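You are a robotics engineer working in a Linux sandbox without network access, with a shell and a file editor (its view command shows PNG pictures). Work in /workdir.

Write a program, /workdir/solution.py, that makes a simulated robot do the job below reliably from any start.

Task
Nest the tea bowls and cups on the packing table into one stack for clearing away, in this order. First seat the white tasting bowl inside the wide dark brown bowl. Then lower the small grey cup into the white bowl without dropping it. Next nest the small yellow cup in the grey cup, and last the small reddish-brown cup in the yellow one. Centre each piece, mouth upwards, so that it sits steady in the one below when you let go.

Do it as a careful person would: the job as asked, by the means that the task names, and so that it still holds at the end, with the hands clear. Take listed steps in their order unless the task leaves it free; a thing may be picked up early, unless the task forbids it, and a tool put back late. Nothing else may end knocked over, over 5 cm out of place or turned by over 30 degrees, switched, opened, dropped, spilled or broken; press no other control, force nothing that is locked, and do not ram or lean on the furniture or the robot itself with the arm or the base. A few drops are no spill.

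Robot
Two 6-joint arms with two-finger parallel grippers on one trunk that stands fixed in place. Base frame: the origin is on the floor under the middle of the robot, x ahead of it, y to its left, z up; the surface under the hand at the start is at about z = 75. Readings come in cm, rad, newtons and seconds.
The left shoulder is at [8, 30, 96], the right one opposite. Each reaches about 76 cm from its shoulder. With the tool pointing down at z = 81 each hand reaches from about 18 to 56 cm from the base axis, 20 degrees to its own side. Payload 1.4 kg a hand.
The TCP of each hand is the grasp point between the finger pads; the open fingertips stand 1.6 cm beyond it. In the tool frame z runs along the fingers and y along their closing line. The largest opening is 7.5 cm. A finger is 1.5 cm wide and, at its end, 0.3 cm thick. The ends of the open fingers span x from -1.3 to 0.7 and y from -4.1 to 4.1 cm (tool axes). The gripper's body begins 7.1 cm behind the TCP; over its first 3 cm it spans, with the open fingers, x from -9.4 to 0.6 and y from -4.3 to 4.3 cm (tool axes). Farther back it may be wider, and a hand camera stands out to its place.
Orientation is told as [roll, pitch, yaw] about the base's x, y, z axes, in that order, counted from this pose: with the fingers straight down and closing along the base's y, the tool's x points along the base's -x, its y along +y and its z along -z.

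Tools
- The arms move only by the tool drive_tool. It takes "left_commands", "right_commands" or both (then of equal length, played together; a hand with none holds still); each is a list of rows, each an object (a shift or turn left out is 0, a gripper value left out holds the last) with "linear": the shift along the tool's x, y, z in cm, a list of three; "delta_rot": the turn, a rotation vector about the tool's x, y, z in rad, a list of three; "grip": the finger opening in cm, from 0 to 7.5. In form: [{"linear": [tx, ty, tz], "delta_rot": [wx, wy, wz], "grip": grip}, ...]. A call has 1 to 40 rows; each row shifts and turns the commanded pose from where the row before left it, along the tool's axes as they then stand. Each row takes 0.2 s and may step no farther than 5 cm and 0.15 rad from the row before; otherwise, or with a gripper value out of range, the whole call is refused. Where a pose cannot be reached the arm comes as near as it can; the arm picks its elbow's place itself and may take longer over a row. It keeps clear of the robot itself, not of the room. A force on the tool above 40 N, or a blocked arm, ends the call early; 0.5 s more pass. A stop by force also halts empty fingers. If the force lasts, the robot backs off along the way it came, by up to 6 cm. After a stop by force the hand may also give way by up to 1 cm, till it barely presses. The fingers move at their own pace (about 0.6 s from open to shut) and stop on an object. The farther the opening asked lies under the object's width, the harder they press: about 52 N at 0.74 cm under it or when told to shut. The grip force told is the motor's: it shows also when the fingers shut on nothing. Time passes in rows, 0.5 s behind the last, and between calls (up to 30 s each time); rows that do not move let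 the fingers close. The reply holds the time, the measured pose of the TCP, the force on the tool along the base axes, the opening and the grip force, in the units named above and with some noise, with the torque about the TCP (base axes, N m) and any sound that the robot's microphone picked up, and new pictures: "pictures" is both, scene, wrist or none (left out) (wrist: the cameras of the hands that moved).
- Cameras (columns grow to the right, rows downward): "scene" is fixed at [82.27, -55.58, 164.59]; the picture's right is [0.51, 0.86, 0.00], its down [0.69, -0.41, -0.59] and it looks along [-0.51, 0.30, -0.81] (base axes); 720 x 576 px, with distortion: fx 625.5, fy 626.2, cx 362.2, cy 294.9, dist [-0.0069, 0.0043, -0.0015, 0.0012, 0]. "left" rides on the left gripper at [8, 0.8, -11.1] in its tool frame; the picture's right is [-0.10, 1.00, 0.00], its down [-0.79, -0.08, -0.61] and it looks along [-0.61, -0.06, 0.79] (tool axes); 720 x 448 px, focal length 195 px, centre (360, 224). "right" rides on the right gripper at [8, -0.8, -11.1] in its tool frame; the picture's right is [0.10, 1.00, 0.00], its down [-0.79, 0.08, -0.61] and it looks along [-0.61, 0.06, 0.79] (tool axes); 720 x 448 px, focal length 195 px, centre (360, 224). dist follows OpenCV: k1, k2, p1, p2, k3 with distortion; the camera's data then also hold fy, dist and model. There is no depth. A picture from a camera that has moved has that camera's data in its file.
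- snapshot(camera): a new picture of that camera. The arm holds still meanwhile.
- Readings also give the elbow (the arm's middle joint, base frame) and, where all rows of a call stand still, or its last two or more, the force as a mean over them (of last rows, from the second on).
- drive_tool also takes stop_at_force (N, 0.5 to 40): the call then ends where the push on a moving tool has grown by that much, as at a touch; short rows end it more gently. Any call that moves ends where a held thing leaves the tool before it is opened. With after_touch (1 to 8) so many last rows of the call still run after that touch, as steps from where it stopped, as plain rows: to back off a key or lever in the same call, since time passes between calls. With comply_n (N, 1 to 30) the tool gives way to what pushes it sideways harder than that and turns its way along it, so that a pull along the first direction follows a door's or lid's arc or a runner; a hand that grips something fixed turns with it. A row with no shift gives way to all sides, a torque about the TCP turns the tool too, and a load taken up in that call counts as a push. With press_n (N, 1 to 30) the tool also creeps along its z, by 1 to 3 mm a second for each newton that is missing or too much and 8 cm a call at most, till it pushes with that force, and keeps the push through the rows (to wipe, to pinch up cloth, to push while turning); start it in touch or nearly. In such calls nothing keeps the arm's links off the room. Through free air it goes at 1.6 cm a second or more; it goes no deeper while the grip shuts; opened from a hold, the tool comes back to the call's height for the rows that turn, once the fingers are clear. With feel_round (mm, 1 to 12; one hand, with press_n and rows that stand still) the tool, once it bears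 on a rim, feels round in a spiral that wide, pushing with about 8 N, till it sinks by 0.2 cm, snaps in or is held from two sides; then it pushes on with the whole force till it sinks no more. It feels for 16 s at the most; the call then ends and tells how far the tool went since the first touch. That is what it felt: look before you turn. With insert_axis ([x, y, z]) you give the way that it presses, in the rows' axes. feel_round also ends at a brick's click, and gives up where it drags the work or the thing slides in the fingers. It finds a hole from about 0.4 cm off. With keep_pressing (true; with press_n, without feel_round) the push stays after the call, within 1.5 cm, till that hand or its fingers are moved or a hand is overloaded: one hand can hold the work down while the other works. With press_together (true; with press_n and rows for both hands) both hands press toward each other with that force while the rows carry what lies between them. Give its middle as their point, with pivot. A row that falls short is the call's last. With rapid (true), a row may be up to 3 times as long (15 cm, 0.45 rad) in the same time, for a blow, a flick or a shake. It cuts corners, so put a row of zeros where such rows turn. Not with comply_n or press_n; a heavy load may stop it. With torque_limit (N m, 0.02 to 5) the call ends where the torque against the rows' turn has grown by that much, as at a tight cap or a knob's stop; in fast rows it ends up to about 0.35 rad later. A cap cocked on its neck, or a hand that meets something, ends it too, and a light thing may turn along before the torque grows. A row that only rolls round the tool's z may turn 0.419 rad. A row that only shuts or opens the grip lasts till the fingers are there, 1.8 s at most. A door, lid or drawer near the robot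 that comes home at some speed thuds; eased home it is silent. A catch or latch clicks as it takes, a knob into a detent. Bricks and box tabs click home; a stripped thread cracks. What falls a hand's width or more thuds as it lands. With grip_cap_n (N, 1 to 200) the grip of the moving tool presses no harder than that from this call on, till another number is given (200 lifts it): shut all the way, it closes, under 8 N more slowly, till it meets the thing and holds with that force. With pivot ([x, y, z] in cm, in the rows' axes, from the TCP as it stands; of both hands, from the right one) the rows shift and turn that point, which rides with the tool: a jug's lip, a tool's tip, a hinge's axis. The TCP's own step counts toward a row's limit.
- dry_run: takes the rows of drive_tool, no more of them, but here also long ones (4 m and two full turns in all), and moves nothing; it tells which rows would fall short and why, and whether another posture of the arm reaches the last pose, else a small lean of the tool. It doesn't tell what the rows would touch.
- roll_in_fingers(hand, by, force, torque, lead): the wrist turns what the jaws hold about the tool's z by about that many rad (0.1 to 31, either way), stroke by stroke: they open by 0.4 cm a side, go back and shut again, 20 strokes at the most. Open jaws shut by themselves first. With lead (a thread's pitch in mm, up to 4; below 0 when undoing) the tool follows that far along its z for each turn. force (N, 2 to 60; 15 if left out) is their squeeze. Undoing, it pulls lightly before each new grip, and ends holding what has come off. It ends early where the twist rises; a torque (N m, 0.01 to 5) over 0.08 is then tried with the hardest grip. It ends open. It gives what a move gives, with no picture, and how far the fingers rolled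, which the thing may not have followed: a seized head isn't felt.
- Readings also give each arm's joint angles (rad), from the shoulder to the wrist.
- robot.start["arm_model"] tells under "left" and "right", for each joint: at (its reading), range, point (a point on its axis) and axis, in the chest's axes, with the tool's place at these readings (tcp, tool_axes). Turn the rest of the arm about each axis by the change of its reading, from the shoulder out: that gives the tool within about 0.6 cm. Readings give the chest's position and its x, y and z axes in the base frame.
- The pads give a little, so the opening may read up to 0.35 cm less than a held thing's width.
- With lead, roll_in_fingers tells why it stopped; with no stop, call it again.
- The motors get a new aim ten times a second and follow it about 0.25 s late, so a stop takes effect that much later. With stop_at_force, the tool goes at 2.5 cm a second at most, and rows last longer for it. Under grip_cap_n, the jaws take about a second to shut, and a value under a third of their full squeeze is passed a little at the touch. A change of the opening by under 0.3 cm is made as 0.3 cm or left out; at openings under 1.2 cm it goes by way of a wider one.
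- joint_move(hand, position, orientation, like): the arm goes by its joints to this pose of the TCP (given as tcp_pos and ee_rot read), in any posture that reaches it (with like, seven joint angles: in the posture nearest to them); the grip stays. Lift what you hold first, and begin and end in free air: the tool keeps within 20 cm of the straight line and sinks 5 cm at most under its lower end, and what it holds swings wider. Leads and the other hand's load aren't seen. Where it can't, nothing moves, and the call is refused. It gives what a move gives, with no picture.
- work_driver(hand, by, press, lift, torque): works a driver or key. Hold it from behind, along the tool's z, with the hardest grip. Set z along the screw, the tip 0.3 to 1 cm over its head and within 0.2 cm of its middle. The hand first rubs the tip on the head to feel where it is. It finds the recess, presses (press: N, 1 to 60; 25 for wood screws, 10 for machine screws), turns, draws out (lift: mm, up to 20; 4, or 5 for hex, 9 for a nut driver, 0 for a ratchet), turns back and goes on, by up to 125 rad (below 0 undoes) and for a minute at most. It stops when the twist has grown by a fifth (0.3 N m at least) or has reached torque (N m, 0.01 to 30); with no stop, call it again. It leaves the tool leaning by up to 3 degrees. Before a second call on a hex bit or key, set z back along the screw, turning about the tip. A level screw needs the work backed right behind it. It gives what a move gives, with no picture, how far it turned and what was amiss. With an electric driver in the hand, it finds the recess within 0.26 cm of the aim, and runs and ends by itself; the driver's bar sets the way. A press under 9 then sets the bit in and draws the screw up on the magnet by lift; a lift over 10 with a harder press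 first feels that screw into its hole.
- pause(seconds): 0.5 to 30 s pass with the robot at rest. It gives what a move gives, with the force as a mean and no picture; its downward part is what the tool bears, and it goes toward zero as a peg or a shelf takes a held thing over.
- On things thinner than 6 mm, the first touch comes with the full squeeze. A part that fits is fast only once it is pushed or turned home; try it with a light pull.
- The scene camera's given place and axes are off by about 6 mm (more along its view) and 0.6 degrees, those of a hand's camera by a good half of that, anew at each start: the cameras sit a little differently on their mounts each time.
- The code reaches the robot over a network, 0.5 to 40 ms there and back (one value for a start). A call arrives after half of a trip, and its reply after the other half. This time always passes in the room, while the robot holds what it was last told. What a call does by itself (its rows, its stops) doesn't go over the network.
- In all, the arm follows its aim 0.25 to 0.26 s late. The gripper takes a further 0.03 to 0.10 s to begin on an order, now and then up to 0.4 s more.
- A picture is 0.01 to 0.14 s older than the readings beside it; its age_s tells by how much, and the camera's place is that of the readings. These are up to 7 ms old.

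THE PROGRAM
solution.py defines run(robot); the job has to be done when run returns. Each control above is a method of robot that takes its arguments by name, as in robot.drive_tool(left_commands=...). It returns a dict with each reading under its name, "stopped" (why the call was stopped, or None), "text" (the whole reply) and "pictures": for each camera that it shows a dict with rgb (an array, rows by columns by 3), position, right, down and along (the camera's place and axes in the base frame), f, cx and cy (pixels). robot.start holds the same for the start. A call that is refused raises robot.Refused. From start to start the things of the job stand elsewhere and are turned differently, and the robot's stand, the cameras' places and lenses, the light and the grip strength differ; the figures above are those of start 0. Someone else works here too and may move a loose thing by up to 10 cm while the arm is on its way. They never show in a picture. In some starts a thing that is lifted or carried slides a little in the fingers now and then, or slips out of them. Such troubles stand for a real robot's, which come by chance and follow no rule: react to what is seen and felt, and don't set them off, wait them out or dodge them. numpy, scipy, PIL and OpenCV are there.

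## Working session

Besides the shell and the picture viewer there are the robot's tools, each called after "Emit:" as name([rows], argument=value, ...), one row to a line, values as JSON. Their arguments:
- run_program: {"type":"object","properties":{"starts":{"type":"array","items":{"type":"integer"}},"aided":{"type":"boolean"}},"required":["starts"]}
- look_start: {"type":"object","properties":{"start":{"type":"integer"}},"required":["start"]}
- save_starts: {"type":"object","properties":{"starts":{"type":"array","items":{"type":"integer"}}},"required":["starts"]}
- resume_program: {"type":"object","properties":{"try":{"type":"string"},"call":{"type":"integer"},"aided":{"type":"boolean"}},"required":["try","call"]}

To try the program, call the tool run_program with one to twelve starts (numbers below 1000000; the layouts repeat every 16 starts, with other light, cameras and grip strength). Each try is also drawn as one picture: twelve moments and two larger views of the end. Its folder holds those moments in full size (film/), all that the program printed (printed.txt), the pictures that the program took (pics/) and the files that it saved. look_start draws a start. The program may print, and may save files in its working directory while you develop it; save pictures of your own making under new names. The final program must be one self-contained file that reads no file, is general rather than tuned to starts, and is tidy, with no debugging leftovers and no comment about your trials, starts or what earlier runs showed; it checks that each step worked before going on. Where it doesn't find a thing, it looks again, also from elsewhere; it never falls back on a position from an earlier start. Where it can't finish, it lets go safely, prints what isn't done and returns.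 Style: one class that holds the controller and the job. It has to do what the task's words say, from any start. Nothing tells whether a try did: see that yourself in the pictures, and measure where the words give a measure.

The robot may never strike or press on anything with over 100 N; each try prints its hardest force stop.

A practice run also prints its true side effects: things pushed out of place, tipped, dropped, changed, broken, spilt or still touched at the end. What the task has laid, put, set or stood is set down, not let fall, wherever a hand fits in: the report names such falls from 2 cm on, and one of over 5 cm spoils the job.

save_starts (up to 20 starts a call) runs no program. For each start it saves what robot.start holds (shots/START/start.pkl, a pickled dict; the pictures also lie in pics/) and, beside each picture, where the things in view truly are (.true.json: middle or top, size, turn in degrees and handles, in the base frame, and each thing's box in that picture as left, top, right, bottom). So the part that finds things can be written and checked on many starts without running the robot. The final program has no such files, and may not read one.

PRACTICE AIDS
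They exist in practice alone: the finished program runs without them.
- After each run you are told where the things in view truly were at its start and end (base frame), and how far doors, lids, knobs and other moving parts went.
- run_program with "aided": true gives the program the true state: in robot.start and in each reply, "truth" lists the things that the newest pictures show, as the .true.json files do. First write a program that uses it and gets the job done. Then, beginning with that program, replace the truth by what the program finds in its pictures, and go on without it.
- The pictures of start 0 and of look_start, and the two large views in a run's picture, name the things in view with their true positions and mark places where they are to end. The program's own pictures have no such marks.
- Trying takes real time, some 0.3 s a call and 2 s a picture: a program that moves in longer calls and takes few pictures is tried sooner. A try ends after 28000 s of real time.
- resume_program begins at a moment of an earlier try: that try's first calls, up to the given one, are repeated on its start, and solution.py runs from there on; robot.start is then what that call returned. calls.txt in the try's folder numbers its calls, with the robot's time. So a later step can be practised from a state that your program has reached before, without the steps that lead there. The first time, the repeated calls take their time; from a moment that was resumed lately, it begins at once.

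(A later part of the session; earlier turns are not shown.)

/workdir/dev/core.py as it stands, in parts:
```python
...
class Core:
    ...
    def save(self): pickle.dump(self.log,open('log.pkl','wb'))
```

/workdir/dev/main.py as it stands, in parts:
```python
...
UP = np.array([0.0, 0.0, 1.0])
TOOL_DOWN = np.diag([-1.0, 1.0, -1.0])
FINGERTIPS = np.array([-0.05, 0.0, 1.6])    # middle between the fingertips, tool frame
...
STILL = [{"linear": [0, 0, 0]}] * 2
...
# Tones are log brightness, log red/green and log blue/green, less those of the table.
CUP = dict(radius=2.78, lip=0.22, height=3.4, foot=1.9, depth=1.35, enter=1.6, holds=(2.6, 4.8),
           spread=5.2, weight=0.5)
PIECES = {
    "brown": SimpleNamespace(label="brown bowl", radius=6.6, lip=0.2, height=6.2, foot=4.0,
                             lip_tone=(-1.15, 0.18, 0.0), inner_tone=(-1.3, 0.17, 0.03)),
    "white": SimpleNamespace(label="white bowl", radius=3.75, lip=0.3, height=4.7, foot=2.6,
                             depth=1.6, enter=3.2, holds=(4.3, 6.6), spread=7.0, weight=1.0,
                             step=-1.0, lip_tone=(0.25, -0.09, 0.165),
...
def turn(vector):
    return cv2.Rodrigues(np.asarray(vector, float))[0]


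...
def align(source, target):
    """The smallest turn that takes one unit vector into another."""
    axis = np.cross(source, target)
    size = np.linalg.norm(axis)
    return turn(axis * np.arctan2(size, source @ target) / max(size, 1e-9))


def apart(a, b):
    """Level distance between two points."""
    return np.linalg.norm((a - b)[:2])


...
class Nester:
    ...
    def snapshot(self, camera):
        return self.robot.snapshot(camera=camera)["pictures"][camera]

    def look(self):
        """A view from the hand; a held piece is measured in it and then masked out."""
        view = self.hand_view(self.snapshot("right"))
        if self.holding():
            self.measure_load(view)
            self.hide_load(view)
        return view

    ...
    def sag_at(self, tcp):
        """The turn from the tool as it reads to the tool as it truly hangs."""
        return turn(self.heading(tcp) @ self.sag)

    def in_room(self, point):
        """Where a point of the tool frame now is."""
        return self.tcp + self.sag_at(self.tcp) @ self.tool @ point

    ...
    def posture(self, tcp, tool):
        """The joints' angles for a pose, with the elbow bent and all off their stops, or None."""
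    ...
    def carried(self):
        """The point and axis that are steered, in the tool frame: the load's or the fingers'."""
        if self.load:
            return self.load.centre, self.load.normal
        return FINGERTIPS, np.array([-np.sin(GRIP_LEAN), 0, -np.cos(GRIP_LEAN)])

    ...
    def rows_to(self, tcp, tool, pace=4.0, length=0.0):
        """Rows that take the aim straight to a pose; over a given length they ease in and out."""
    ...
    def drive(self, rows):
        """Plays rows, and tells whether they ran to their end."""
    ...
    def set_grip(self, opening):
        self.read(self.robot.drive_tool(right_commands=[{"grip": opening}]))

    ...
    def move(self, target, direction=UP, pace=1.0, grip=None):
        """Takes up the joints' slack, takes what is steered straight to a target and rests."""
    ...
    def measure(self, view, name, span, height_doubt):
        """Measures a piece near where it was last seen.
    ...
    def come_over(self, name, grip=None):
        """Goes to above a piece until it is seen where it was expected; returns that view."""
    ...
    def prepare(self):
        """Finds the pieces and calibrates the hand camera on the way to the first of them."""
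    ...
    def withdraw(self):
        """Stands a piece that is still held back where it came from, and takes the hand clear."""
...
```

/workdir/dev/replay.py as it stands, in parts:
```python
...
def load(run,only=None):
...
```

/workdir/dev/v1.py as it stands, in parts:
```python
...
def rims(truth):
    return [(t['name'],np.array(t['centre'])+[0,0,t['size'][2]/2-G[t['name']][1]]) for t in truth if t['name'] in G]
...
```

```bash
cd /workdir && cat > dev/kick4.py <<'EOF'

class K(Nester):
    yaw=0.0
    def posture_for(s, target, direction=UP):
        point, axis = s.carried()
        heading = turn(UP*s.yaw)@s.heading(target)
        tool = align(heading @ TOOL_DOWN @ axis, direction) @ heading @ TOOL_DOWN
        tcp = target - tool @ point
        return s.posture(tcp, s.sag_at(tcp).T @ tool)
def run(robot):
    s=K(robot); s.prepare()
    name='yellow'; piece=PIECES[name]; rng=np.random.default_rng(int(abs(robot.start['pictures']['scene']['position'][0])*1000))
    s.come_over(name,piece.enter); s.come_over(name,piece.enter); rim=s.rims[name]
    s.move(rim.centre+UP*1.4); rim=s.measure(s.look(),name,1,.2)
    def tr():
        r=robot.snapshot(camera='right')['truth']
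        t=min((t for t in r if t['name']=='tea cup'),key=lambda t:apart(np.array(t['centre']),s.tcp))
        return np.array([*t['centre'],t['yaw'],t['tilt']])
    b=t0=tr(); R=[]; stuck=0
    for k in range(COUNT*len(MODES)):
        m,depth=MODES[k%len(MODES)]
        s.yaw=rng.uniform(-.35,.35); depth+=rng.normal(0,.1)
        c=rim.centre+np.r_[(b-t0)[:2],0]+np.r_[rng.normal(0,.15,2),0]
        s.move(c+UP*(piece.lip-depth+.8),pace=1.5); s.move(c+UP*(piece.lip-depth),pace=.6)
        z0=s.in_room(FINGERTIPS)[2]-rim.centre[2]-piece.lip
        s.set_grip(m); o=s.opening; z1=s.in_room(FINGERTIPS)[2]-rim.centre[2]-piece.lip
        tool=s.sag_at(s.tcp)@s.tool
        s.load=SimpleNamespace(name=name,centre=tool.T@(c-s.tcp),normal=tool.T@UP)
        s.move(rim.centre+UP*1.5); o2=s.opening; s.move(rim.centre-UP*.2,pace=.5)
        s.drive(s.rows_to(s.tcp,s.tool)+STILL)
        s.load=None; s.set_grip(piece.enter)
        a=b; b=tr(); off=(b[:3]-t0[:3]+rim.centre-s.in_room(FINGERTIPS))@s.tool[:,1]
        R.append((k%len(MODES),z0,z1,o,o2,off,(b[3]-a[3]+180)%360-180,b[4],b[2]-t0[2]))
        if abs(off)>.55 or b[4]>5:
            s.move(rim.centre+UP*1.5); b=tr()
            if b[2]-t0[2]>.5 or b[4]>10: print('STUCK',k,np.round(R[-1],2).tolist(),b); stuck=1; break
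    R=np.array(R); np.save('R.npy',R); R[:,5]-=np.median(R[:,5])
    for i,m in enumerate(MODES):
        S=R[R[:,0]==i]
        print(m,len(S),'mean',S[:,1:5].mean(0).round(2),'sd',S[:,1:7].std(0).round(2),'events',S[(abs(S[:,5])>.45)|(abs(S[:,6])>12)|(S[:,7]>5)][:,1:].round(1).tolist())
    if not stuck: s.withdraw()
MODES=[(5.2,1.35),(5.2,1.05),(3.95,1.25)];COUNT=60
EOF
cat dev/main.py dev/kick4.py > solution.py
```

```text
(no output)
```

Emit:
run_program(starts=[1602,490009,750015,1612,40,1605], aided=true)

```text
start 1602: the program ran to its end; ended at 2814 s after 1459 calls; force stops 0; side effects: none; picture: runs/049_start1602/film.png
truly, at the start (base frame, cm): tasting bowl middle [39.0, -15.0, 77.3], turned 90.0 degrees; slop bowl middle [40.0, -36.0, 78.1], turned -156.0 degrees; tea cup middle [58.8, -20.6, 76.7], turned 90.0 degrees; tea cup middle [38.4, -52.8, 76.7], turned 106.0 degrees; tea cup middle [57.1, -46.3, 76.7], turned 29.0 degrees; display turntable plug middle [37.0, 49.0, 85.0], turned 90.0 degrees; display turntable cord middle [40.6, 44.8, 76.6]; turntable plate middle [53.5, 37.0, 79.0], turned to -0.0 degrees (shut 0.0, open 360.0); tea cloth middle [41.9, 11.4, 75.1], its own corners [[48.0, -0.8, 75.1], [51.4, 20.6, 75.1], [36.4, 23.2, 75.1], [33.0, 1.8, 75.2]], 100% lying open; display turntable middle [54.8, 37.0, 76.7], turned 90.0 degrees; teapot lid middle [52.5, -17.0, 81.0], turned 122.0 degrees; teapot middle [51.9, -17.7, 77.8], turned 52.0 degrees; tea jar middle [56.7, -31.3, 78.3], turned 90.0 degrees; cork stopper middle [64.1, -33.3, 81.6], turned 90.0 degrees; rubber stamp middle [42.0, -65.0, 78.9], turned 90.0 degrees; worn gift box lid middle [60.7, 5.3, 82.0], turned 92.0 degrees
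truly, at the end (base frame, cm): tasting bowl middle [39.0, -15.0, 77.3], turned 90.0 degrees; slop bowl middle [40.0, -36.0, 78.1], turned -156.0 degrees; tea cup middle [58.8, -20.6, 76.7], turned 90.0 degrees; tea cup middle [38.3, -52.7, 76.7], turned 134.0 degrees; tea cup middle [57.1, -46.3, 76.7], turned 29.0 degrees; display turntable plug middle [37.0, 49.0, 85.0], turned 90.0 degrees; teapot lid middle [52.5, -17.0, 81.0], turned 122.0 degrees; display turntable cord middle [40.6, 44.8, 76.6]; tea jar middle [56.7, -31.3, 78.3], turned 90.0 degrees; teapot middle [51.9, -17.7, 77.8], turned 52.0 degrees; turntable plate middle [53.5, 37.0, 79.0], turned to -0.0 degrees (shut 0.0, open 360.0); tea cloth middle [41.9, 11.4, 75.1], its own corners [[48.0, -0.8, 75.1], [51.4, 20.6, 75.1], [36.4, 23.2, 75.1], [33.0, 1.8, 75.2]], 100% lying open; cork stopper middle [64.1, -33.3, 81.6], turned 90.0 degrees; display turntable middle [54.8, 37.0, 76.7], turned 90.0 degrees; tea caddy middle [64.1, -33.3, 78.2], turned 90.0 degrees; clay teapot lid middle [66.9, -26.2, 80.7], turned 90.0 degrees
truly, parts that move: turntable plate turns from 0 (shut) to 360 (open) degrees: -0 at the start, -0 to -0 on the way, -0 at the end; ink pad lid turns from 0 (shut) to 180 (open) degrees: 180 at the start, 180 to 180 on the way, 180 at the end
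(5.2, 1.35) 60 mean [-1.42 -1.46  3.53  3.54] sd [0.12 0.12 0.12 0.11 0.15 3.81] events [[-1.5, -1.6, 3.5, 3.5, -0.6, 12.0, 0.0, 0.0], [-1.6, -1.7, 3.5, 3.5, -0.5, 26.0, 0.0, 0.0]]
(5.2, 1.05) 60 mean [-1.15 -1.19  3.71  3.73] sd [0.14 0.15 0.14 0.13 0.11 1.39] events []
(3.95, 1.25) 60 mean [-1.33 -1.38  3.53  3.53] sd [0.11 0.12 0.11 0.11 0.09 1.37] events []

start 490009: the program ran to its end; ended at 42 s after 23 calls; force stops 0; side effects: clean cup is still touched; picture: runs/049_start490009/film.png
truly, at the start (base frame, cm): tasting bowl middle [38.4, -12.4, 77.3], turned 0.0 degrees; slop bowl middle [41.6, -39.7, 78.1], turned -1.0 degrees; tea cup middle [58.8, -20.6, 76.7], turned 90.0 degrees; tea cup middle [41.0, -54.5, 76.7], turned 53.0 degrees; tea cup middle [56.2, -45.1, 76.7], turned 13.0 degrees; display turntable plug middle [37.0, 49.0, 85.0], turned 90.0 degrees; display turntable cord middle [40.6, 44.7, 76.6]; turntable plate middle [53.5, 37.0, 79.0], turned to -0.0 degrees (shut 0.0, open 360.0); tea cloth middle [41.9, 11.3, 75.1], its own corners [[48.0, -0.9, 75.1], [51.4, 20.6, 75.1], [36.4, 23.2, 75.1], [33.0, 1.8, 75.2]], 100% lying open; display turntable middle [54.8, 37.0, 76.7], turned 90.0 degrees; tea jar middle [56.7, -31.3, 78.3], turned 90.0 degrees; teapot lid middle [52.5, -17.0, 81.0], turned 122.0 degrees; teapot middle [51.9, -17.7, 77.8], turned 52.0 degrees; rubber stamp middle [42.0, -65.0, 78.9], turned 90.0 degrees; cork stopper middle [64.1, -33.3, 81.6], turned 90.0 degrees; tea caddy middle [64.1, -33.3, 78.2], turned 90.0 degrees
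truly, at the end (base frame, cm): tasting bowl middle [38.4, -12.4, 77.3], turned 0.0 degrees; slop bowl middle [41.6, -39.7, 78.1], turned -1.0 degrees; tea cup middle [58.8, -20.6, 76.7], turned 90.0 degrees; tea cup middle [41.0, -54.4, 79.4], turned 52.0 degrees; tea cup middle [56.2, -45.1, 76.7], turned 13.0 degrees; rubber stamp middle [42.0, -65.0, 78.9], turned 90.0 degrees; old order slip middle [56.0, -57.5, 75.0], its own corners [[59.6, -64.6, 75.0], [61.4, -51.7, 75.0], [52.4, -50.4, 75.0], [50.6, -63.3, 75.0]], 100% lying open; ink pad lid middle [40.1, -77.0, 75.3], turned to 180.0 degrees (shut 0.0, open 180.0); ink pad middle [47.6, -77.0, 75.7], turned 90.0 degrees; display turntable plug middle [37.0, 49.0, 85.0], turned 90.0 degrees; order pad middle [57.8, -74.0, 75.5], turned 92.0 degrees; tea jar middle [56.7, -31.3, 78.3], turned 90.0 degrees; display turntable cord middle [40.6, 44.7, 76.6]; cork stopper middle [64.1, -33.3, 81.6], turned 90.0 degrees; tea caddy middle [64.1, -33.3, 78.2], turned 90.0 degrees; turntable plate middle [53.5, 37.0, 79.0], turned to -0.0 degrees (shut 0.0, open 360.0)
truly, parts that move: turntable plate turns from 0 (shut) to 360 (open) degrees: -0 at the start, -0 to -0 on the way, -0 at the end; ink pad lid turns from 0 (shut) to 180 (open) degrees: 180 at the start, 180 to 180 on the way, 180 at the end
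STUCK 0 [0.0, -1.6, -1.64, 3.47, 3.47, 0.03, -1.0, 6.0, 0.3] [ 41.  -54.4  79.4  52.    6. ]
(5.2, 1.35) 1 mean [-1.6  -1.64  3.47  3.47] sd [0. 0. 0. 0. 0. 0.] events [[-1.6, -1.6, 3.5, 3.5, 0.0, -1.0, 6.0, 0.3]]
solution.py:866: RuntimeWarning: Mean of empty slice.
  print(m,len(S),'mean',S[:,1:5].mean(0).round(2),'sd',S[:,1:7].std(0).round(2),'events',S[(abs(S[:,5])>.45)|(abs(S[:,6])>12)|(S[:,7]>5)][:,1:].round(1).tolist())
  ret = um.true_divide(
  ret = _var(a, axis=axis, dtype=dtype, out=out, ddof=ddof,
  arrmean = um.true_divide(arrmean, div, out=arrmean,
  ret = um.true_divide(
(5.2, 1.05) 0 mean [nan nan nan nan] sd [nan nan nan nan nan nan] events []
(3.95, 1.25) 0 mean [nan nan nan nan] sd [nan nan nan nan nan nan] events []

start 750015: the program ran to its end; ended at 2827 s after 1455 calls; force stops 0; side effects: none; picture: runs/049_start750015/film.png
truly, at the start (base frame, cm): tasting bowl middle [39.0, -15.0, 77.3], turned 90.0 degrees; slop bowl middle [41.9, -34.7, 78.1], turned 92.0 degrees; tea cup middle [58.8, -20.6, 76.7], turned 90.0 degrees; tea cup middle [42.1, -50.3, 76.7], turned 109.0 degrees; tea cup middle [56.9, -42.9, 76.7], turned 125.0 degrees; display turntable plug middle [37.0, 49.0, 85.0], turned 90.0 degrees; display turntable cord middle [40.6, 44.7, 76.6]; turntable plate middle [53.5, 37.0, 79.0], turned to -0.0 degrees (shut 0.0, open 360.0); tea cloth middle [41.9, 11.3, 75.1], its own corners [[48.0, -0.9, 75.1], [51.4, 20.6, 75.1], [36.4, 23.2, 75.1], [33.0, 1.8, 75.2]], 100% lying open; display turntable middle [54.8, 37.0, 76.7], turned 90.0 degrees; tea jar middle [56.7, -31.3, 78.3], turned 90.0 degrees; teapot lid middle [52.5, -17.0, 81.0], turned 122.0 degrees; rubber stamp middle [42.0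, -65.0, 78.9], turned 90.0 degrees; teapot middle [51.9, -17.7, 77.8], turned 52.0 degrees; cork stopper middle [64.1, -33.3, 81.6], turned 90.0 degrees; worn gift box lid middle [60.7, 5.2, 82.0], turned 92.0 degrees
truly, at the end (base frame, cm): tasting bowl middle [39.0, -15.0, 77.3], turned 90.0 degrees; slop bowl middle [41.9, -34.7, 78.1], turned 92.0 degrees; tea cup middle [58.8, -20.6, 76.7], turned 90.0 degrees; tea cup middle [42.7, -50.2, 76.7], turned -141.0 degrees; tea cup middle [56.9, -42.9, 76.7], turned 125.0 degrees; display turntable plug middle [37.0, 49.0, 85.0], turned 90.0 degrees; teapot lid middle [52.5, -17.0, 81.0], turned 122.0 degrees; tea jar middle [56.7, -31.3, 78.3], turned 90.0 degrees; teapot middle [51.9, -17.7, 77.8], turned 52.0 degrees; display turntable cord middle [40.6, 44.7, 76.6]; cork stopper middle [64.1, -33.3, 81.6], turned 90.0 degrees; turntable plate middle [53.5, 37.0, 79.0], turned to -0.0 degrees (shut 0.0, open 360.0); tea caddy middle [64.1, -33.3, 78.2], turned 90.0 degrees; tea cloth middle [41.9, 11.3, 75.1], its own corners [[48.0, -0.9, 75.1], [51.4, 20.6, 75.1], [36.4, 23.2, 75.1], [33.0, 1.8, 75.2]], 100% lying open; display turntable middle [54.8, 37.0, 76.7], turned 90.0 degrees; clay teapot lid middle [66.9, -26.3, 80.7], turned 90.0 degrees
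truly, parts that move: turntable plate turns from 0 (shut) to 360 (open) degrees: -0 at the start, -0 to -0 on the way, -0 at the end; ink pad lid turns from 0 (shut) to 180 (open) degrees: 180 at the start, 180 to 180 on the way, 180 at the end
(5.2, 1.35) 60 mean [-1.58 -1.59  3.5   3.51] sd [0.14 0.11 0.14 0.13 0.19 3.93] events [[-1.5, -1.6, 3.5, 3.5, -0.6, 16.0, 5.0, 0.1], [-1.7, -1.9, 3.3, 3.3, -0.5, 11.0, 0.0, 0.0], [-1.6, -1.7, 3.4, 3.5, -0.9, 16.0, 2.0, 0.1]]
(5.2, 1.05) 60 mean [-1.23 -1.3   3.71  3.72] sd [0.11 0.12 0.11 0.11 0.1  1.68] events []
(3.95, 1.25) 60 mean [-1.45 -1.49  3.53  3.54] sd [0.11 0.11 0.11 0.11 0.13 3.51] events [[-1.5, -1.7, 3.5, 3.5, -0.5, 23.0, 3.0, 0.1], [-1.3, -1.6, 3.5, 3.5, -0.6, 7.0, 0.0, 0.0]]

start 1612: the program ran to its end; ended at 79 s after 41 calls; force stops 0; side effects: clean cup is still touched; picture: runs/049_start1612/film.png
truly, at the start (base frame, cm): tasting bowl middle [39.2, -13.9, 77.3], turned 95.0 degrees; slop bowl middle [38.6, -42.5, 78.1], turned 159.0 degrees; tea cup middle [58.8, -25.6, 76.7], turned 90.0 degrees; tea cup middle [40.1, -56.4, 76.7], turned -2.0 degrees; tea cup middle [55.9, -48.1, 76.7], turned 68.0 degrees; display turntable plug middle [37.0, 44.0, 85.0], turned 90.0 degrees; display turntable cord middle [40.6, 39.8, 76.6]; turntable plate middle [53.5, 32.0, 79.0], turned to -0.0 degrees (shut 0.0, open 360.0); display turntable middle [54.8, 32.0, 76.7], turned 90.0 degrees; teapot lid middle [52.5, -22.0, 81.0], turned 122.0 degrees; teapot middle [51.9, -22.7, 77.8], turned 52.0 degrees; tea cloth middle [41.9, 6.4, 75.1], its own corners [[48.0, -5.8, 75.1], [51.4, 15.6, 75.1], [36.4, 18.2, 75.1], [33.0, -3.2, 75.2]], 100% lying open; tea jar middle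 [56.7, -36.3, 78.3], turned 90.0 degrees; kettle base plug middle [37.0, 66.0, 85.0], turned 90.0 degrees; cork stopper middle [64.1, -38.3, 81.6], turned 90.0 degrees; teapot lid middle [60.2, -15.9, 81.2], turned 162.0 degrees
truly, at the end (base frame, cm): tasting bowl middle [39.2, -13.9, 77.3], turned 95.0 degrees; slop bowl middle [38.6, -42.5, 78.1], turned 159.0 degrees; tea cup middle [58.8, -25.6, 76.7], turned 90.0 degrees; tea cup middle [40.4, -56.4, 79.0], turned -17.0 degrees; tea cup middle [55.9, -48.1, 76.7], turned 68.0 degrees; rubber stamp middle [42.0, -70.0, 78.9], turned 90.0 degrees; old order slip middle [56.0, -62.5, 75.0], its own corners [[59.6, -69.5, 75.0], [61.4, -56.7, 75.0], [52.5, -55.4, 75.0], [50.7, -68.3, 75.0]], 100% lying open; display turntable plug middle [37.0, 44.0, 85.0], turned 90.0 degrees; tea jar middle [56.7, -36.3, 78.3], turned 90.0 degrees; ink pad lid middle [40.2, -82.0, 75.3], turned to 180.0 degrees (shut 0.0, open 180.0); ink pad middle [47.6, -82.0, 75.7], turned 90.0 degrees; display turntable cord middle [40.6, 39.8, 76.6]; order pad middle [57.8, -79.0, 75.5], turned 92.0 degrees; cork stopper middle [64.1, -38.3, 81.6], turned 90.0 degrees; tea caddy middle [64.1, -38.3, 78.2], turned 90.0 degrees; turntable plate middle [53.5, 32.0, 79.0], turned to -0.0 degrees (shut 0.0, open 360.0)
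truly, parts that move: turntable plate turns from 0 (shut) to 360 (open) degrees: -0 at the start, -0 to -0 on the way, -0 at the end; ink pad lid turns from 0 (shut) to 180 (open) degrees: 180 at the start, 180 to 180 on the way, 180 at the end
STUCK 2 [2.0, -1.5, -1.4, 3.28, 3.28, -0.05, 3.0, 6.0, 0.2] [ 40.4 -56.4  79.  -17.    6. ]
(5.2, 1.35) 1 mean [-1.43 -1.42  3.28  3.28] sd [0. 0. 0. 0. 0. 0.] events [[-1.4, -1.4, 3.3, 3.3, 0.7, -15.0, 0.0, 0.0]]
(5.2, 1.05) 1 mean [-1.05 -1.1   3.16  3.16] sd [0. 0. 0. 0. 0. 0.] events []
(3.95, 1.25) 1 mean [-1.5  -1.4   3.28  3.28] sd [0. 0. 0. 0. 0. 0.] events [[-1.5, -1.4, 3.3, 3.3, -0.0, 3.0, 6.0, 0.2]]

start 40: the program ran to its end; ended at 2865 s after 1461 calls; force stops 0; side effects: none; picture: runs/049_start40/film.png
truly, at the start (base frame, cm): tasting bowl middle [43.4, -6.6, 77.3], turned 170.0 degrees; slop bowl middle [47.7, -37.1, 78.1], turned -87.0 degrees; tea cup middle [63.8, -20.6, 76.7], turned 90.0 degrees; tea cup middle [43.8, -50.5, 76.7], turned -140.0 degrees; tea cup middle [61.3, -44.9, 76.7], turned -176.0 degrees; display turntable plug middle [42.0, 49.0, 85.0], turned 90.0 degrees; display turntable cord middle [45.6, 44.8, 76.6]; tea cloth middle [46.9, 11.4, 75.1], its own corners [[53.0, -0.8, 75.1], [56.4, 20.6, 75.1], [41.4, 23.2, 75.1], [38.0, 1.8, 75.2]], 100% lying open; turntable plate middle [58.5, 37.0, 79.0], turned to -0.0 degrees (shut 0.0, open 360.0); display turntable middle [59.8, 37.0, 76.7], turned 90.0 degrees; teapot lid middle [57.5, -17.0, 81.0], turned 122.0 degrees; teapot middle [56.9, -17.7, 77.8], turned 52.0 degrees; tea jar middle [61.7, -31.3, 78.3], turned 90.0 degrees; rubber stamp middle [47.0, -65.0, 78.9], turned 90.0 degrees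; cork stopper middle [69.1, -33.3, 81.6], turned 90.0 degrees
truly, at the end (base frame, cm): tasting bowl middle [43.4, -6.6, 77.3], turned 170.0 degrees; slop bowl middle [47.7, -37.1, 78.1], turned -87.0 degrees; tea cup middle [63.8, -20.6, 76.7], turned 90.0 degrees; tea cup middle [44.3, -50.8, 76.7], turned -150.0 degrees; tea cup middle [61.3, -44.9, 76.7], turned -176.0 degrees; display turntable plug middle [42.0, 49.0, 85.0], turned 90.0 degrees; display turntable cord middle [45.6, 44.8, 76.6]; teapot lid middle [57.5, -17.0, 81.0], turned 122.0 degrees; tea jar middle [61.7, -31.3, 78.3], turned 90.0 degrees; teapot middle [56.9, -17.7, 77.8], turned 52.0 degrees; tea cloth middle [46.9, 11.4, 75.1], its own corners [[53.0, -0.8, 75.1], [56.4, 20.6, 75.1], [41.4, 23.2, 75.1], [38.0, 1.8, 75.2]], 100% lying open; turntable plate middle [58.5, 37.0, 79.0], turned to -0.0 degrees (shut 0.0, open 360.0); display turntable middle [59.8, 37.0, 76.7], turned 90.0 degrees; cork stopper middle [69.1, -33.3, 81.6], turned 90.0 degrees; tea caddy middle [69.1, -33.3, 78.2], turned 90.0 degrees; teapot lid middle [65.2, -10.9, 81.2], turned 162.0 degrees
truly, parts that move: turntable plate turns from 0 (shut) to 360 (open) degrees: -0 at the start, -0 to -0 on the way, -0 at the end; ink pad lid turns from 0 (shut) to 180 (open) degrees: 180 at the start, 180 to 180 on the way, 180 at the end
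(5.2, 1.35) 60 mean [-1.44 -1.47  3.59  3.6 ] sd [0.18 0.18 0.15 0.15 0.21 4.42] events [[-1.7, -1.8, 3.6, 3.6, -0.5, 13.0, 0.0, 0.0], [-1.8, -1.7, 3.4, 3.4, -0.3, 19.0, 0.0, 0.0], [-1.7, -1.7, 3.5, 3.5, -0.7, 17.0, 6.0, 0.2], [-1.7, -1.7, 3.5, 3.5, -0.7, 10.0, 1.0, 0.0], [-1.6, -1.7, 3.6, 3.6, -0.8, 3.0, 0.0, 0.0]]
(5.2, 1.05) 60 mean [-1.11 -1.16  3.77  3.78] sd [0.16 0.14 0.15 0.15 0.13 1.7 ] events []
(3.95, 1.25) 60 mean [-1.33 -1.37  3.59  3.6 ] sd [0.19 0.18 0.14 0.13 0.12 2.04] events []

start 1605: the program ran to its end; ended at 2731 s after 1457 calls; force stops 0; side effects: none; picture: runs/049_start1605/film.png
truly, at the start (base frame, cm): tasting bowl middle [38.0, -17.4, 77.3], turned 177.0 degrees; slop bowl middle [40.1, -34.2, 78.1], turned -178.0 degrees; tea cup middle [58.8, -20.6, 76.7], turned 90.0 degrees; tea cup middle [40.4, -51.3, 76.7], turned -65.0 degrees; tea cup middle [52.7, -45.7, 76.7], turned -159.0 degrees; display turntable plug middle [37.0, 49.0, 85.0], turned 90.0 degrees; display turntable cord middle [40.6, 44.8, 76.6]; turntable plate middle [53.5, 37.0, 79.0], turned to -0.0 degrees (shut 0.0, open 360.0); tea cloth middle [41.9, 11.4, 75.1], its own corners [[48.0, -0.8, 75.1], [51.4, 20.6, 75.1], [36.4, 23.2, 75.1], [33.0, 1.8, 75.2]], 100% lying open; display turntable middle [54.8, 37.0, 76.7], turned 90.0 degrees; teapot lid middle [52.5, -17.0, 81.0], turned 122.0 degrees; teapot middle [51.9, -17.7, 77.8], turned 52.0 degrees; tea jar middle [56.7, -31.3, 78.3], turned 90.0 degrees; turntable key middle [63.0, 37.0, 77.5], slid to -0.0 (shut 0.0, open 0.2); cork stopper middle [64.1, -33.3, 81.6], turned 90.0 degrees; teapot lid middle [60.2, -10.9, 81.2], turned 162.0 degrees
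truly, at the end (base frame, cm): tasting bowl middle [38.0, -17.4, 77.3], turned 177.0 degrees; slop bowl middle [40.1, -34.2, 78.1], turned -178.0 degrees; tea cup middle [58.8, -20.6, 76.7], turned 90.0 degrees; tea cup middle [40.1, -51.0, 76.7], turned -131.0 degrees; tea cup middle [52.7, -45.7, 76.7], turned -159.0 degrees; display turntable plug middle [37.0, 49.0, 85.0], turned 90.0 degrees; display turntable cord middle [40.6, 44.8, 76.6]; teapot lid middle [52.5, -17.0, 81.0], turned 122.0 degrees; tea jar middle [56.7, -31.3, 78.3], turned 90.0 degrees; teapot middle [51.9, -17.7, 77.8], turned 52.0 degrees; turntable plate middle [53.5, 37.0, 79.0], turned to -0.0 degrees (shut 0.0, open 360.0); tea cloth middle [41.9, 11.4, 75.1], its own corners [[48.0, -0.8, 75.1], [51.4, 20.6, 75.1], [36.4, 23.2, 75.1], [33.0, 1.8, 75.2]], 100% lying open; display turntable middle [54.8, 37.0, 76.7], turned 90.0 degrees; cork stopper middle [64.1, -33.3, 81.6], turned 90.0 degrees; tea caddy middle [64.1, -33.3, 78.2], turned 90.0 degrees; clay teapot lid middle [66.9, -26.2, 80.7], turned 90.0 degrees
truly, parts that move: turntable plate turns from 0 (shut) to 360 (open) degrees: -0 at the start, -0 to -0 on the way, -0 at the end; turntable key slides from 0 (shut) to 2 (open) mm: -0 at the start, -0 to -0 on the way, -0 at the end; ink pad lid turns from 0 (shut) to 180 (open) degrees: 180 at the start, 180 to 180 on the way, 180 at the end
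(5.2, 1.35) 60 mean [-1.23 -1.25  3.73  3.74] sd [0.17 0.17 0.14 0.14 0.08 2.45] events []
(5.2, 1.05) 60 mean [-0.91 -0.94  3.91  3.92] sd [0.16 0.17 0.15 0.15 0.14 4.56] events [[-0.5, -0.5, 4.2, 4.2, -0.8, -28.0, 16.0, 0.4], [-1.0, -1.0, 3.5, 3.5, 0.1, -13.0, 0.0, 0.0]]
(3.95, 1.25) 60 mean [-1.14 -1.17  3.68  3.69] sd [0.14 0.15 0.13 0.13 0.1  1.53] events []
```

```bash
cd /workdir && python3 - <<'EOF'
import glob,numpy as np
np.set_printoptions(precision=2,suppress=True,linewidth=200)
A=[]
import matplotlib
EOF
python3 - <<'EOF'
import glob,numpy as np,cv2
np.set_printoptions(precision=2,suppress=True,linewidth=200)
A=[]
im=np.full((900,1400,3),255,np.uint8)
for j,f in enumerate(sorted(glob.glob('/workdir/runs/049*/R.npy'))):
    R=np.load(f)
    if len(R)<10: print(f,R); continue
    R[:,5]-=np.median(R[:,5])
    F=R[R[:,0]<2]; p=np.polyfit(F[:,2],F[:,3],1); print(f,'opening at depth 1.3',np.polyval(p,-1.3).round(2),'slope',p[0].round(2))
    # depth corrected so that all starts share one opening-depth line
    R[:,1:3]+=(np.polyval(p,-1.3)-3.68)/.8
    A.append(R)
A=np.vstack(A); ev=(abs(A[:,5])>.4)|(abs(A[:,6])>9)|(A[:,7]>4)
for lo in np.arange(.4,2.0,.1):
    m=(-A[:,2]>=lo)&(-A[:,2]<lo+.1)
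    print(f'{lo:.1f}',[(int((m&g).sum()),int((m&g&ev).sum()),round(float(np.percentile(abs(A[m&g,6]),90))) if (m&g).any() else 0) for g in (A[:,0]<2,A[:,0]==2)],'open',A[m&(A[:,0]<2),3].mean().round(2) if m.any() else '')
print(A[ev&(A[:,2]>-1.4)])
EOF
```

```text
/workdir/runs/049_start1602/R.npy opening at depth 1.3 3.64 slope 0.64
/workdir/runs/049_start1605/R.npy opening at depth 1.3 3.69 slope 0.65
/workdir/runs/049_start1612/R.npy [[  0.    -1.43  -1.42   3.28   3.28   0.65 -15.     0.     0.  ]
 [  1.    -1.05  -1.1    3.16   3.16  -0.04  -3.     0.     0.  ]
 [  2.    -1.5   -1.4    3.28   3.28  -0.05   3.     6.     0.2 ]]
/workdir/runs/049_start40/R.npy opening at depth 1.3 3.69 slope 0.65
/workdir/runs/049_start490009/R.npy [[ 0.   -1.6  -1.64  3.47  3.47  0.03 -1.    6.    0.3 ]]
/workdir/runs/049_start750015/R.npy opening at depth 1.3 3.71 slope 0.73
0.4 [(1, 1, 28), (0, 0, 0)] open 4.18
0.5 [(1, 0, 3), (0, 0, 0)] open 4.18
0.6 [(4, 0, 6), (0, 0, 0)] open 4.1
0.7 [(11, 0, 5), (1, 0, 1)] open 4.05
0.8 [(14, 0, 5), (5, 1, 2)] open 3.99
0.9 [(25, 1, 5), (7, 0, 2)] open 3.88
1.0 [(48, 0, 3), (15, 0, 2)] open 3.84
1.1 [(57, 1, 4), (19, 0, 1)] open 3.75
1.2 [(82, 0, 3), (38, 0, 2)] open 3.72
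1.3 [(68, 0, 2), (44, 0, 4)] open 3.64
1.4 [(62, 1, 3), (60, 0, 3)] open 3.59
1.5 [(54, 1, 4), (42, 1, 4)] open 3.51
1.6 [(38, 4, 6), (8, 1, 10)] open 3.47
1.7 [(14, 4, 17), (1, 0, 1)] open 3.35
1.8 [(1, 1, 11), (0, 0, 0)] open 3.29
1.9 [(0, 0, 0), (0, 0, 0)] open 
[[  1.    -0.48  -0.47   4.18   4.18  -0.84 -28.    16.     0.4 ]
 [  0.    -1.14  -1.11   3.78   3.78   0.12 -12.     0.     0.  ]
 [  1.    -0.97  -0.97   3.49   3.49   0.11 -13.     0.     0.  ]
 [  2.    -0.81  -0.9    3.74   3.74  -0.42  -1.     0.     0.  ]]Traceback (most recent call last):
  File "<stdin>", line 4, in <module>
ModuleNotFoundError: No module named 'matplotlib'
```

```bash
cd /workdir && sed -i 's/foot=1.9, depth=1.35, enter/foot=1.9, depth=1.1, enter/' dev/main.py && grep -n "^CUP" -A1 dev/main.py && sed -e "s/name='yellow'/name='white'/; s/t\['name'\]=='tea cup'/t['name']=='tasting bowl'/; s/^MODES=.*/MODES=[(7.0,1.15),(7.0,1.5),(7.0,1.85)];COUNT=35/; s/^        S=R\[R\[:,0\]==i\]/        S=R[R[:,0]==i]\n        if not len(S): continue/" dev/kick4.py > dev/kick5.py && cat dev/main.py dev/kick5.py > solution.py; tail -8 solution.py
```

```text
33:CUP = dict(radius=2.78, lip=0.22, height=3.4, foot=1.9, depth=1.1, enter=1.6, holds=(2.6, 4.8),
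34-           spread=5.2, weight=0.5)
            if b[2]-t0[2]>.5 or b[4]>10: print('STUCK',k,np.round(R[-1],2).tolist(),b); stuck=1; break
    R=np.array(R); np.save('R.npy',R); R[:,5]-=np.median(R[:,5])
    for i,m in enumerate(MODES):
        S=R[R[:,0]==i]
        if not len(S): continue
        print(m,len(S),'mean',S[:,1:5].mean(0).round(2),'sd',S[:,1:7].std(0).round(2),'events',S[(abs(S[:,5])>.45)|(abs(S[:,6])>12)|(S[:,7]>5)][:,1:].round(1).tolist())
    if not stuck: s.withdraw()
MODES=[(7.0,1.15),(7.0,1.5),(7.0,1.85)];COUNT=35
```

Emit:
run_program(starts=[827909,1612,40], aided=true)

```text
start 827909: the program ran to its end; ended at 335 s after 167 calls; force stops 0; side effects: stained cup is still touched; picture: runs/050_start827909/film.png
truly, at the start (base frame, cm): tasting bowl middle [38.0, -17.4, 77.3], turned 177.0 degrees; slop bowl middle [40.1, -34.2, 78.1], turned -178.0 degrees; tea cup middle [58.8, -20.6, 76.7], turned 90.0 degrees; tea cup middle [40.4, -51.3, 76.7], turned -65.0 degrees; tea cup middle [52.7, -45.7, 76.7], turned -159.0 degrees; display turntable plug middle [37.0, 49.0, 85.0], turned 90.0 degrees; display turntable cord middle [40.6, 44.8, 76.6]; turntable plate middle [53.5, 37.0, 79.0], turned to -0.0 degrees (shut 0.0, open 360.0); tea cloth middle [41.9, 11.4, 75.1], its own corners [[48.0, -0.8, 75.1], [51.4, 20.6, 75.1], [36.4, 23.2, 75.1], [33.0, 1.8, 75.2]], 100% lying open; display turntable middle [54.8, 37.0, 76.7], turned 90.0 degrees; teapot lid middle [52.5, -17.0, 81.0], turned 122.0 degrees; tea jar middle [56.7, -31.3, 78.3], turned 90.0 degrees; teapot middle [51.9, -17.7, 77.8], turned 52.0 degrees; cork stopper middle [64.1, -33.3, 81.6], turned 90.0 degrees; rubber stamp middle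 [42.0, -65.0, 78.9], turned 90.0 degrees; worn gift box lid middle [60.7, 5.3, 82.0], turned 92.0 degrees
truly, at the end (base frame, cm): tasting bowl middle [35.9, -17.5, 80.1], turned -160.0 degrees; slop bowl middle [40.1, -34.2, 78.1], turned -178.0 degrees; tea cup middle [58.8, -20.6, 76.7], turned 90.0 degrees; tea cup middle [40.4, -51.3, 76.7], turned -65.0 degrees; tea cup middle [52.7, -45.7, 76.7], turned -159.0 degrees; teapot lid middle [52.5, -17.0, 81.0], turned 122.0 degrees; teapot middle [51.9, -17.7, 77.8], turned 52.0 degrees; teapot middle [59.2, -11.0, 77.9], turned 3.0 degrees; teapot lid middle [60.2, -10.9, 81.2], turned 162.0 degrees; tea jar middle [56.7, -31.3, 78.3], turned 90.0 degrees; display turntable plug middle [37.0, 49.0, 85.0], turned 90.0 degrees; display turntable cord middle [40.6, 44.8, 76.6]; tea cloth middle [41.9, 11.4, 75.1], its own corners [[48.0, -0.8, 75.1], [51.4, 20.6, 75.1], [36.4, 23.2, 75.1], [33.0, 1.8, 75.2]], 100% lying open; clay teapot middle [65.9, -26.0, 77.7], turned -16.0 degrees; clay teapot lid middle [66.9, -26.2, 80.7], turned 90.0 degrees; cork stopper middle [64.1, -33.3, 81.6], turned 90.0 degrees
truly, parts that move: turntable plate turns from 0 (shut) to 360 (open) degrees: -0 at the start, -0 to -0 on the way, -0 at the end
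STUCK 18 [0.0, -1.19, -1.19, 5.74, 5.74, 0.83, 24.0, 14.0, 0.7] [  35.9  -17.5   80.1 -160.    15. ]
(7.0, 1.15) 7 mean [-1.2  -1.22  5.67  5.67] sd [0.14 0.2  0.19 0.2  0.32 9.1 ] events [[-1.2, -1.2, 5.7, 5.7, 0.8, 24.0, 14.0, 0.7]]
(7.0, 1.5) 6 mean [-1.49 -1.52  5.5   5.52] sd [0.09 0.12 0.15 0.15 0.08 2.41] events []
(7.0, 1.85) 6 mean [-1.98 -1.99  5.18  5.19] sd [0.1  0.11 0.11 0.11 0.03 2.41] events []

start 1612: the program ran to its end; ended at 1732 s after 855 calls; force stops 0; side effects: none; picture: runs/050_start1612/film.png
truly, at the start (base frame, cm): tasting bowl middle [39.2, -13.9, 77.3], turned 95.0 degrees; slop bowl middle [38.6, -42.5, 78.1], turned 159.0 degrees; tea cup middle [58.8, -25.6, 76.7], turned 90.0 degrees; tea cup middle [40.1, -56.4, 76.7], turned -2.0 degrees; tea cup middle [55.9, -48.1, 76.7], turned 68.0 degrees; display turntable plug middle [37.0, 44.0, 85.0], turned 90.0 degrees; display turntable cord middle [40.6, 39.8, 76.6]; turntable plate middle [53.5, 32.0, 79.0], turned to -0.0 degrees (shut 0.0, open 360.0); display turntable middle [54.8, 32.0, 76.7], turned 90.0 degrees; teapot lid middle [52.5, -22.0, 81.0], turned 122.0 degrees; teapot middle [51.9, -22.7, 77.8], turned 52.0 degrees; tea cloth middle [41.9, 6.4, 75.1], its own corners [[48.0, -5.8, 75.1], [51.4, 15.6, 75.1], [36.4, 18.2, 75.1], [33.0, -3.2, 75.2]], 100% lying open; tea jar middle [56.7, -36.3, 78.3], turned 90.0 degrees; kettle base plug middle [37.0, 66.0, 85.0], turned 90.0 degrees; cork stopper middle [64.1, -38.3, 81.6], turned 90.0 degrees; teapot lid middle [60.2, -15.9, 81.2], turned 162.0 degrees
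truly, at the end (base frame, cm): tasting bowl middle [39.4, -14.0, 77.3], turned 97.0 degrees; slop bowl middle [38.6, -42.5, 78.1], turned 159.0 degrees; tea cup middle [58.8, -25.6, 76.7], turned 90.0 degrees; tea cup middle [40.1, -56.4, 76.7], turned -2.0 degrees; tea cup middle [55.9, -48.1, 76.7], turned 68.0 degrees; display turntable plug middle [37.0, 44.0, 85.0], turned 90.0 degrees; teapot lid middle [52.5, -22.0, 81.0], turned 122.0 degrees; display turntable cord middle [40.6, 39.8, 76.6]; teapot middle [51.9, -22.7, 77.8], turned 52.0 degrees; tea jar middle [56.7, -36.3, 78.3], turned 90.0 degrees; turntable plate middle [53.5, 32.0, 79.0], turned to -0.0 degrees (shut 0.0, open 360.0); display turntable middle [54.8, 32.0, 76.7], turned 90.0 degrees; cork stopper middle [64.1, -38.3, 81.6], turned 90.0 degrees; teapot lid middle [60.2, -15.9, 81.2], turned 162.0 degrees; teapot middle [59.2, -16.0, 77.9], turned 3.0 degrees; tea caddy middle [64.1, -38.3, 78.2], turned 90.0 degrees
truly, parts that move: turntable plate turns from 0 (shut) to 360 (open) degrees: -0 at the start, -0 to -0 on the way, -0 at the end
(7.0, 1.15) 35 mean [-1.29 -1.36  5.55  5.57] sd [0.18 0.17 0.13 0.13 0.08 0.83] events []
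(7.0, 1.5) 35 mean [-1.69 -1.73  5.3   5.31] sd [0.17 0.17 0.14 0.14 0.08 0.7 ] events []
(7.0, 1.85) 35 mean [-2.02 -2.05  5.08  5.08] sd [0.15 0.15 0.18 0.17 0.1  1.05] events []

start 40: the program ran to its end; ended at 1751 s after 855 calls; force stops 0; side effects: none; picture: runs/050_start40/film.png
truly, at the start (base frame, cm): tasting bowl middle [43.4, -6.6, 77.3], turned 170.0 degrees; slop bowl middle [47.7, -37.1, 78.1], turned -87.0 degrees; tea cup middle [63.8, -20.6, 76.7], turned 90.0 degrees; tea cup middle [43.8, -50.5, 76.7], turned -140.0 degrees; tea cup middle [61.3, -44.9, 76.7], turned -176.0 degrees; display turntable plug middle [42.0, 49.0, 85.0], turned 90.0 degrees; display turntable cord middle [45.6, 44.8, 76.6]; tea cloth middle [46.9, 11.4, 75.1], its own corners [[53.0, -0.8, 75.1], [56.4, 20.6, 75.1], [41.4, 23.2, 75.1], [38.0, 1.8, 75.2]], 100% lying open; turntable plate middle [58.5, 37.0, 79.0], turned to -0.0 degrees (shut 0.0, open 360.0); display turntable middle [59.8, 37.0, 76.7], turned 90.0 degrees; teapot lid middle [57.5, -17.0, 81.0], turned 122.0 degrees; teapot middle [56.9, -17.7, 77.8], turned 52.0 degrees; tea jar middle [61.7, -31.3, 78.3], turned 90.0 degrees; rubber stamp middle [47.0, -65.0, 78.9], turned 90.0 degrees; cork stopper middle [69.1, -33.3, 81.6], turned 90.0 degrees
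truly, at the end (base frame, cm): tasting bowl middle [43.1, -7.1, 77.3], turned -137.0 degrees; slop bowl middle [47.7, -37.1, 78.1], turned -87.0 degrees; tea cup middle [63.8, -20.6, 76.7], turned 90.0 degrees; tea cup middle [43.8, -50.5, 76.7], turned -140.0 degrees; tea cup middle [61.3, -44.9, 76.7], turned -176.0 degrees; display turntable plug middle [42.0, 49.0, 85.0], turned 90.0 degrees; display turntable cord middle [45.6, 44.8, 76.6]; teapot lid middle [57.5, -17.0, 81.0], turned 122.0 degrees; tea jar middle [61.7, -31.3, 78.3], turned 90.0 degrees; teapot middle [56.9, -17.7, 77.8], turned 52.0 degrees; tea cloth middle [46.9, 11.4, 75.1], its own corners [[53.0, -0.8, 75.1], [56.4, 20.6, 75.1], [41.4, 23.2, 75.1], [38.0, 1.8, 75.2]], 100% lying open; turntable plate middle [58.5, 37.0, 79.0], turned to -0.0 degrees (shut 0.0, open 360.0); display turntable middle [59.8, 37.0, 76.7], turned 90.0 degrees; cork stopper middle [69.1, -33.3, 81.6], turned 90.0 degrees; tea caddy middle [69.1, -33.3, 78.2], turned 90.0 degrees; rubber stamp middle [47.0, -65.0, 78.9], turned 90.0 degrees
truly, parts that move: turntable plate turns from 0 (shut) to 360 (open) degrees: -0 at the start, -0 to -0 on the way, -0 at the end
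(7.0, 1.15) 35 mean [-1.21 -1.25  5.53  5.54] sd [0.14 0.14 0.17 0.17 0.1  0.87] events []
(7.0, 1.5) 35 mean [-1.49 -1.52  5.39  5.4 ] sd [0.12 0.11 0.16 0.15 0.11 1.3 ] events []
(7.0, 1.85) 35 mean [-1.84 -1.86  5.22  5.22] sd [0.22 0.21 0.18 0.18 0.08 1.18] events []
```

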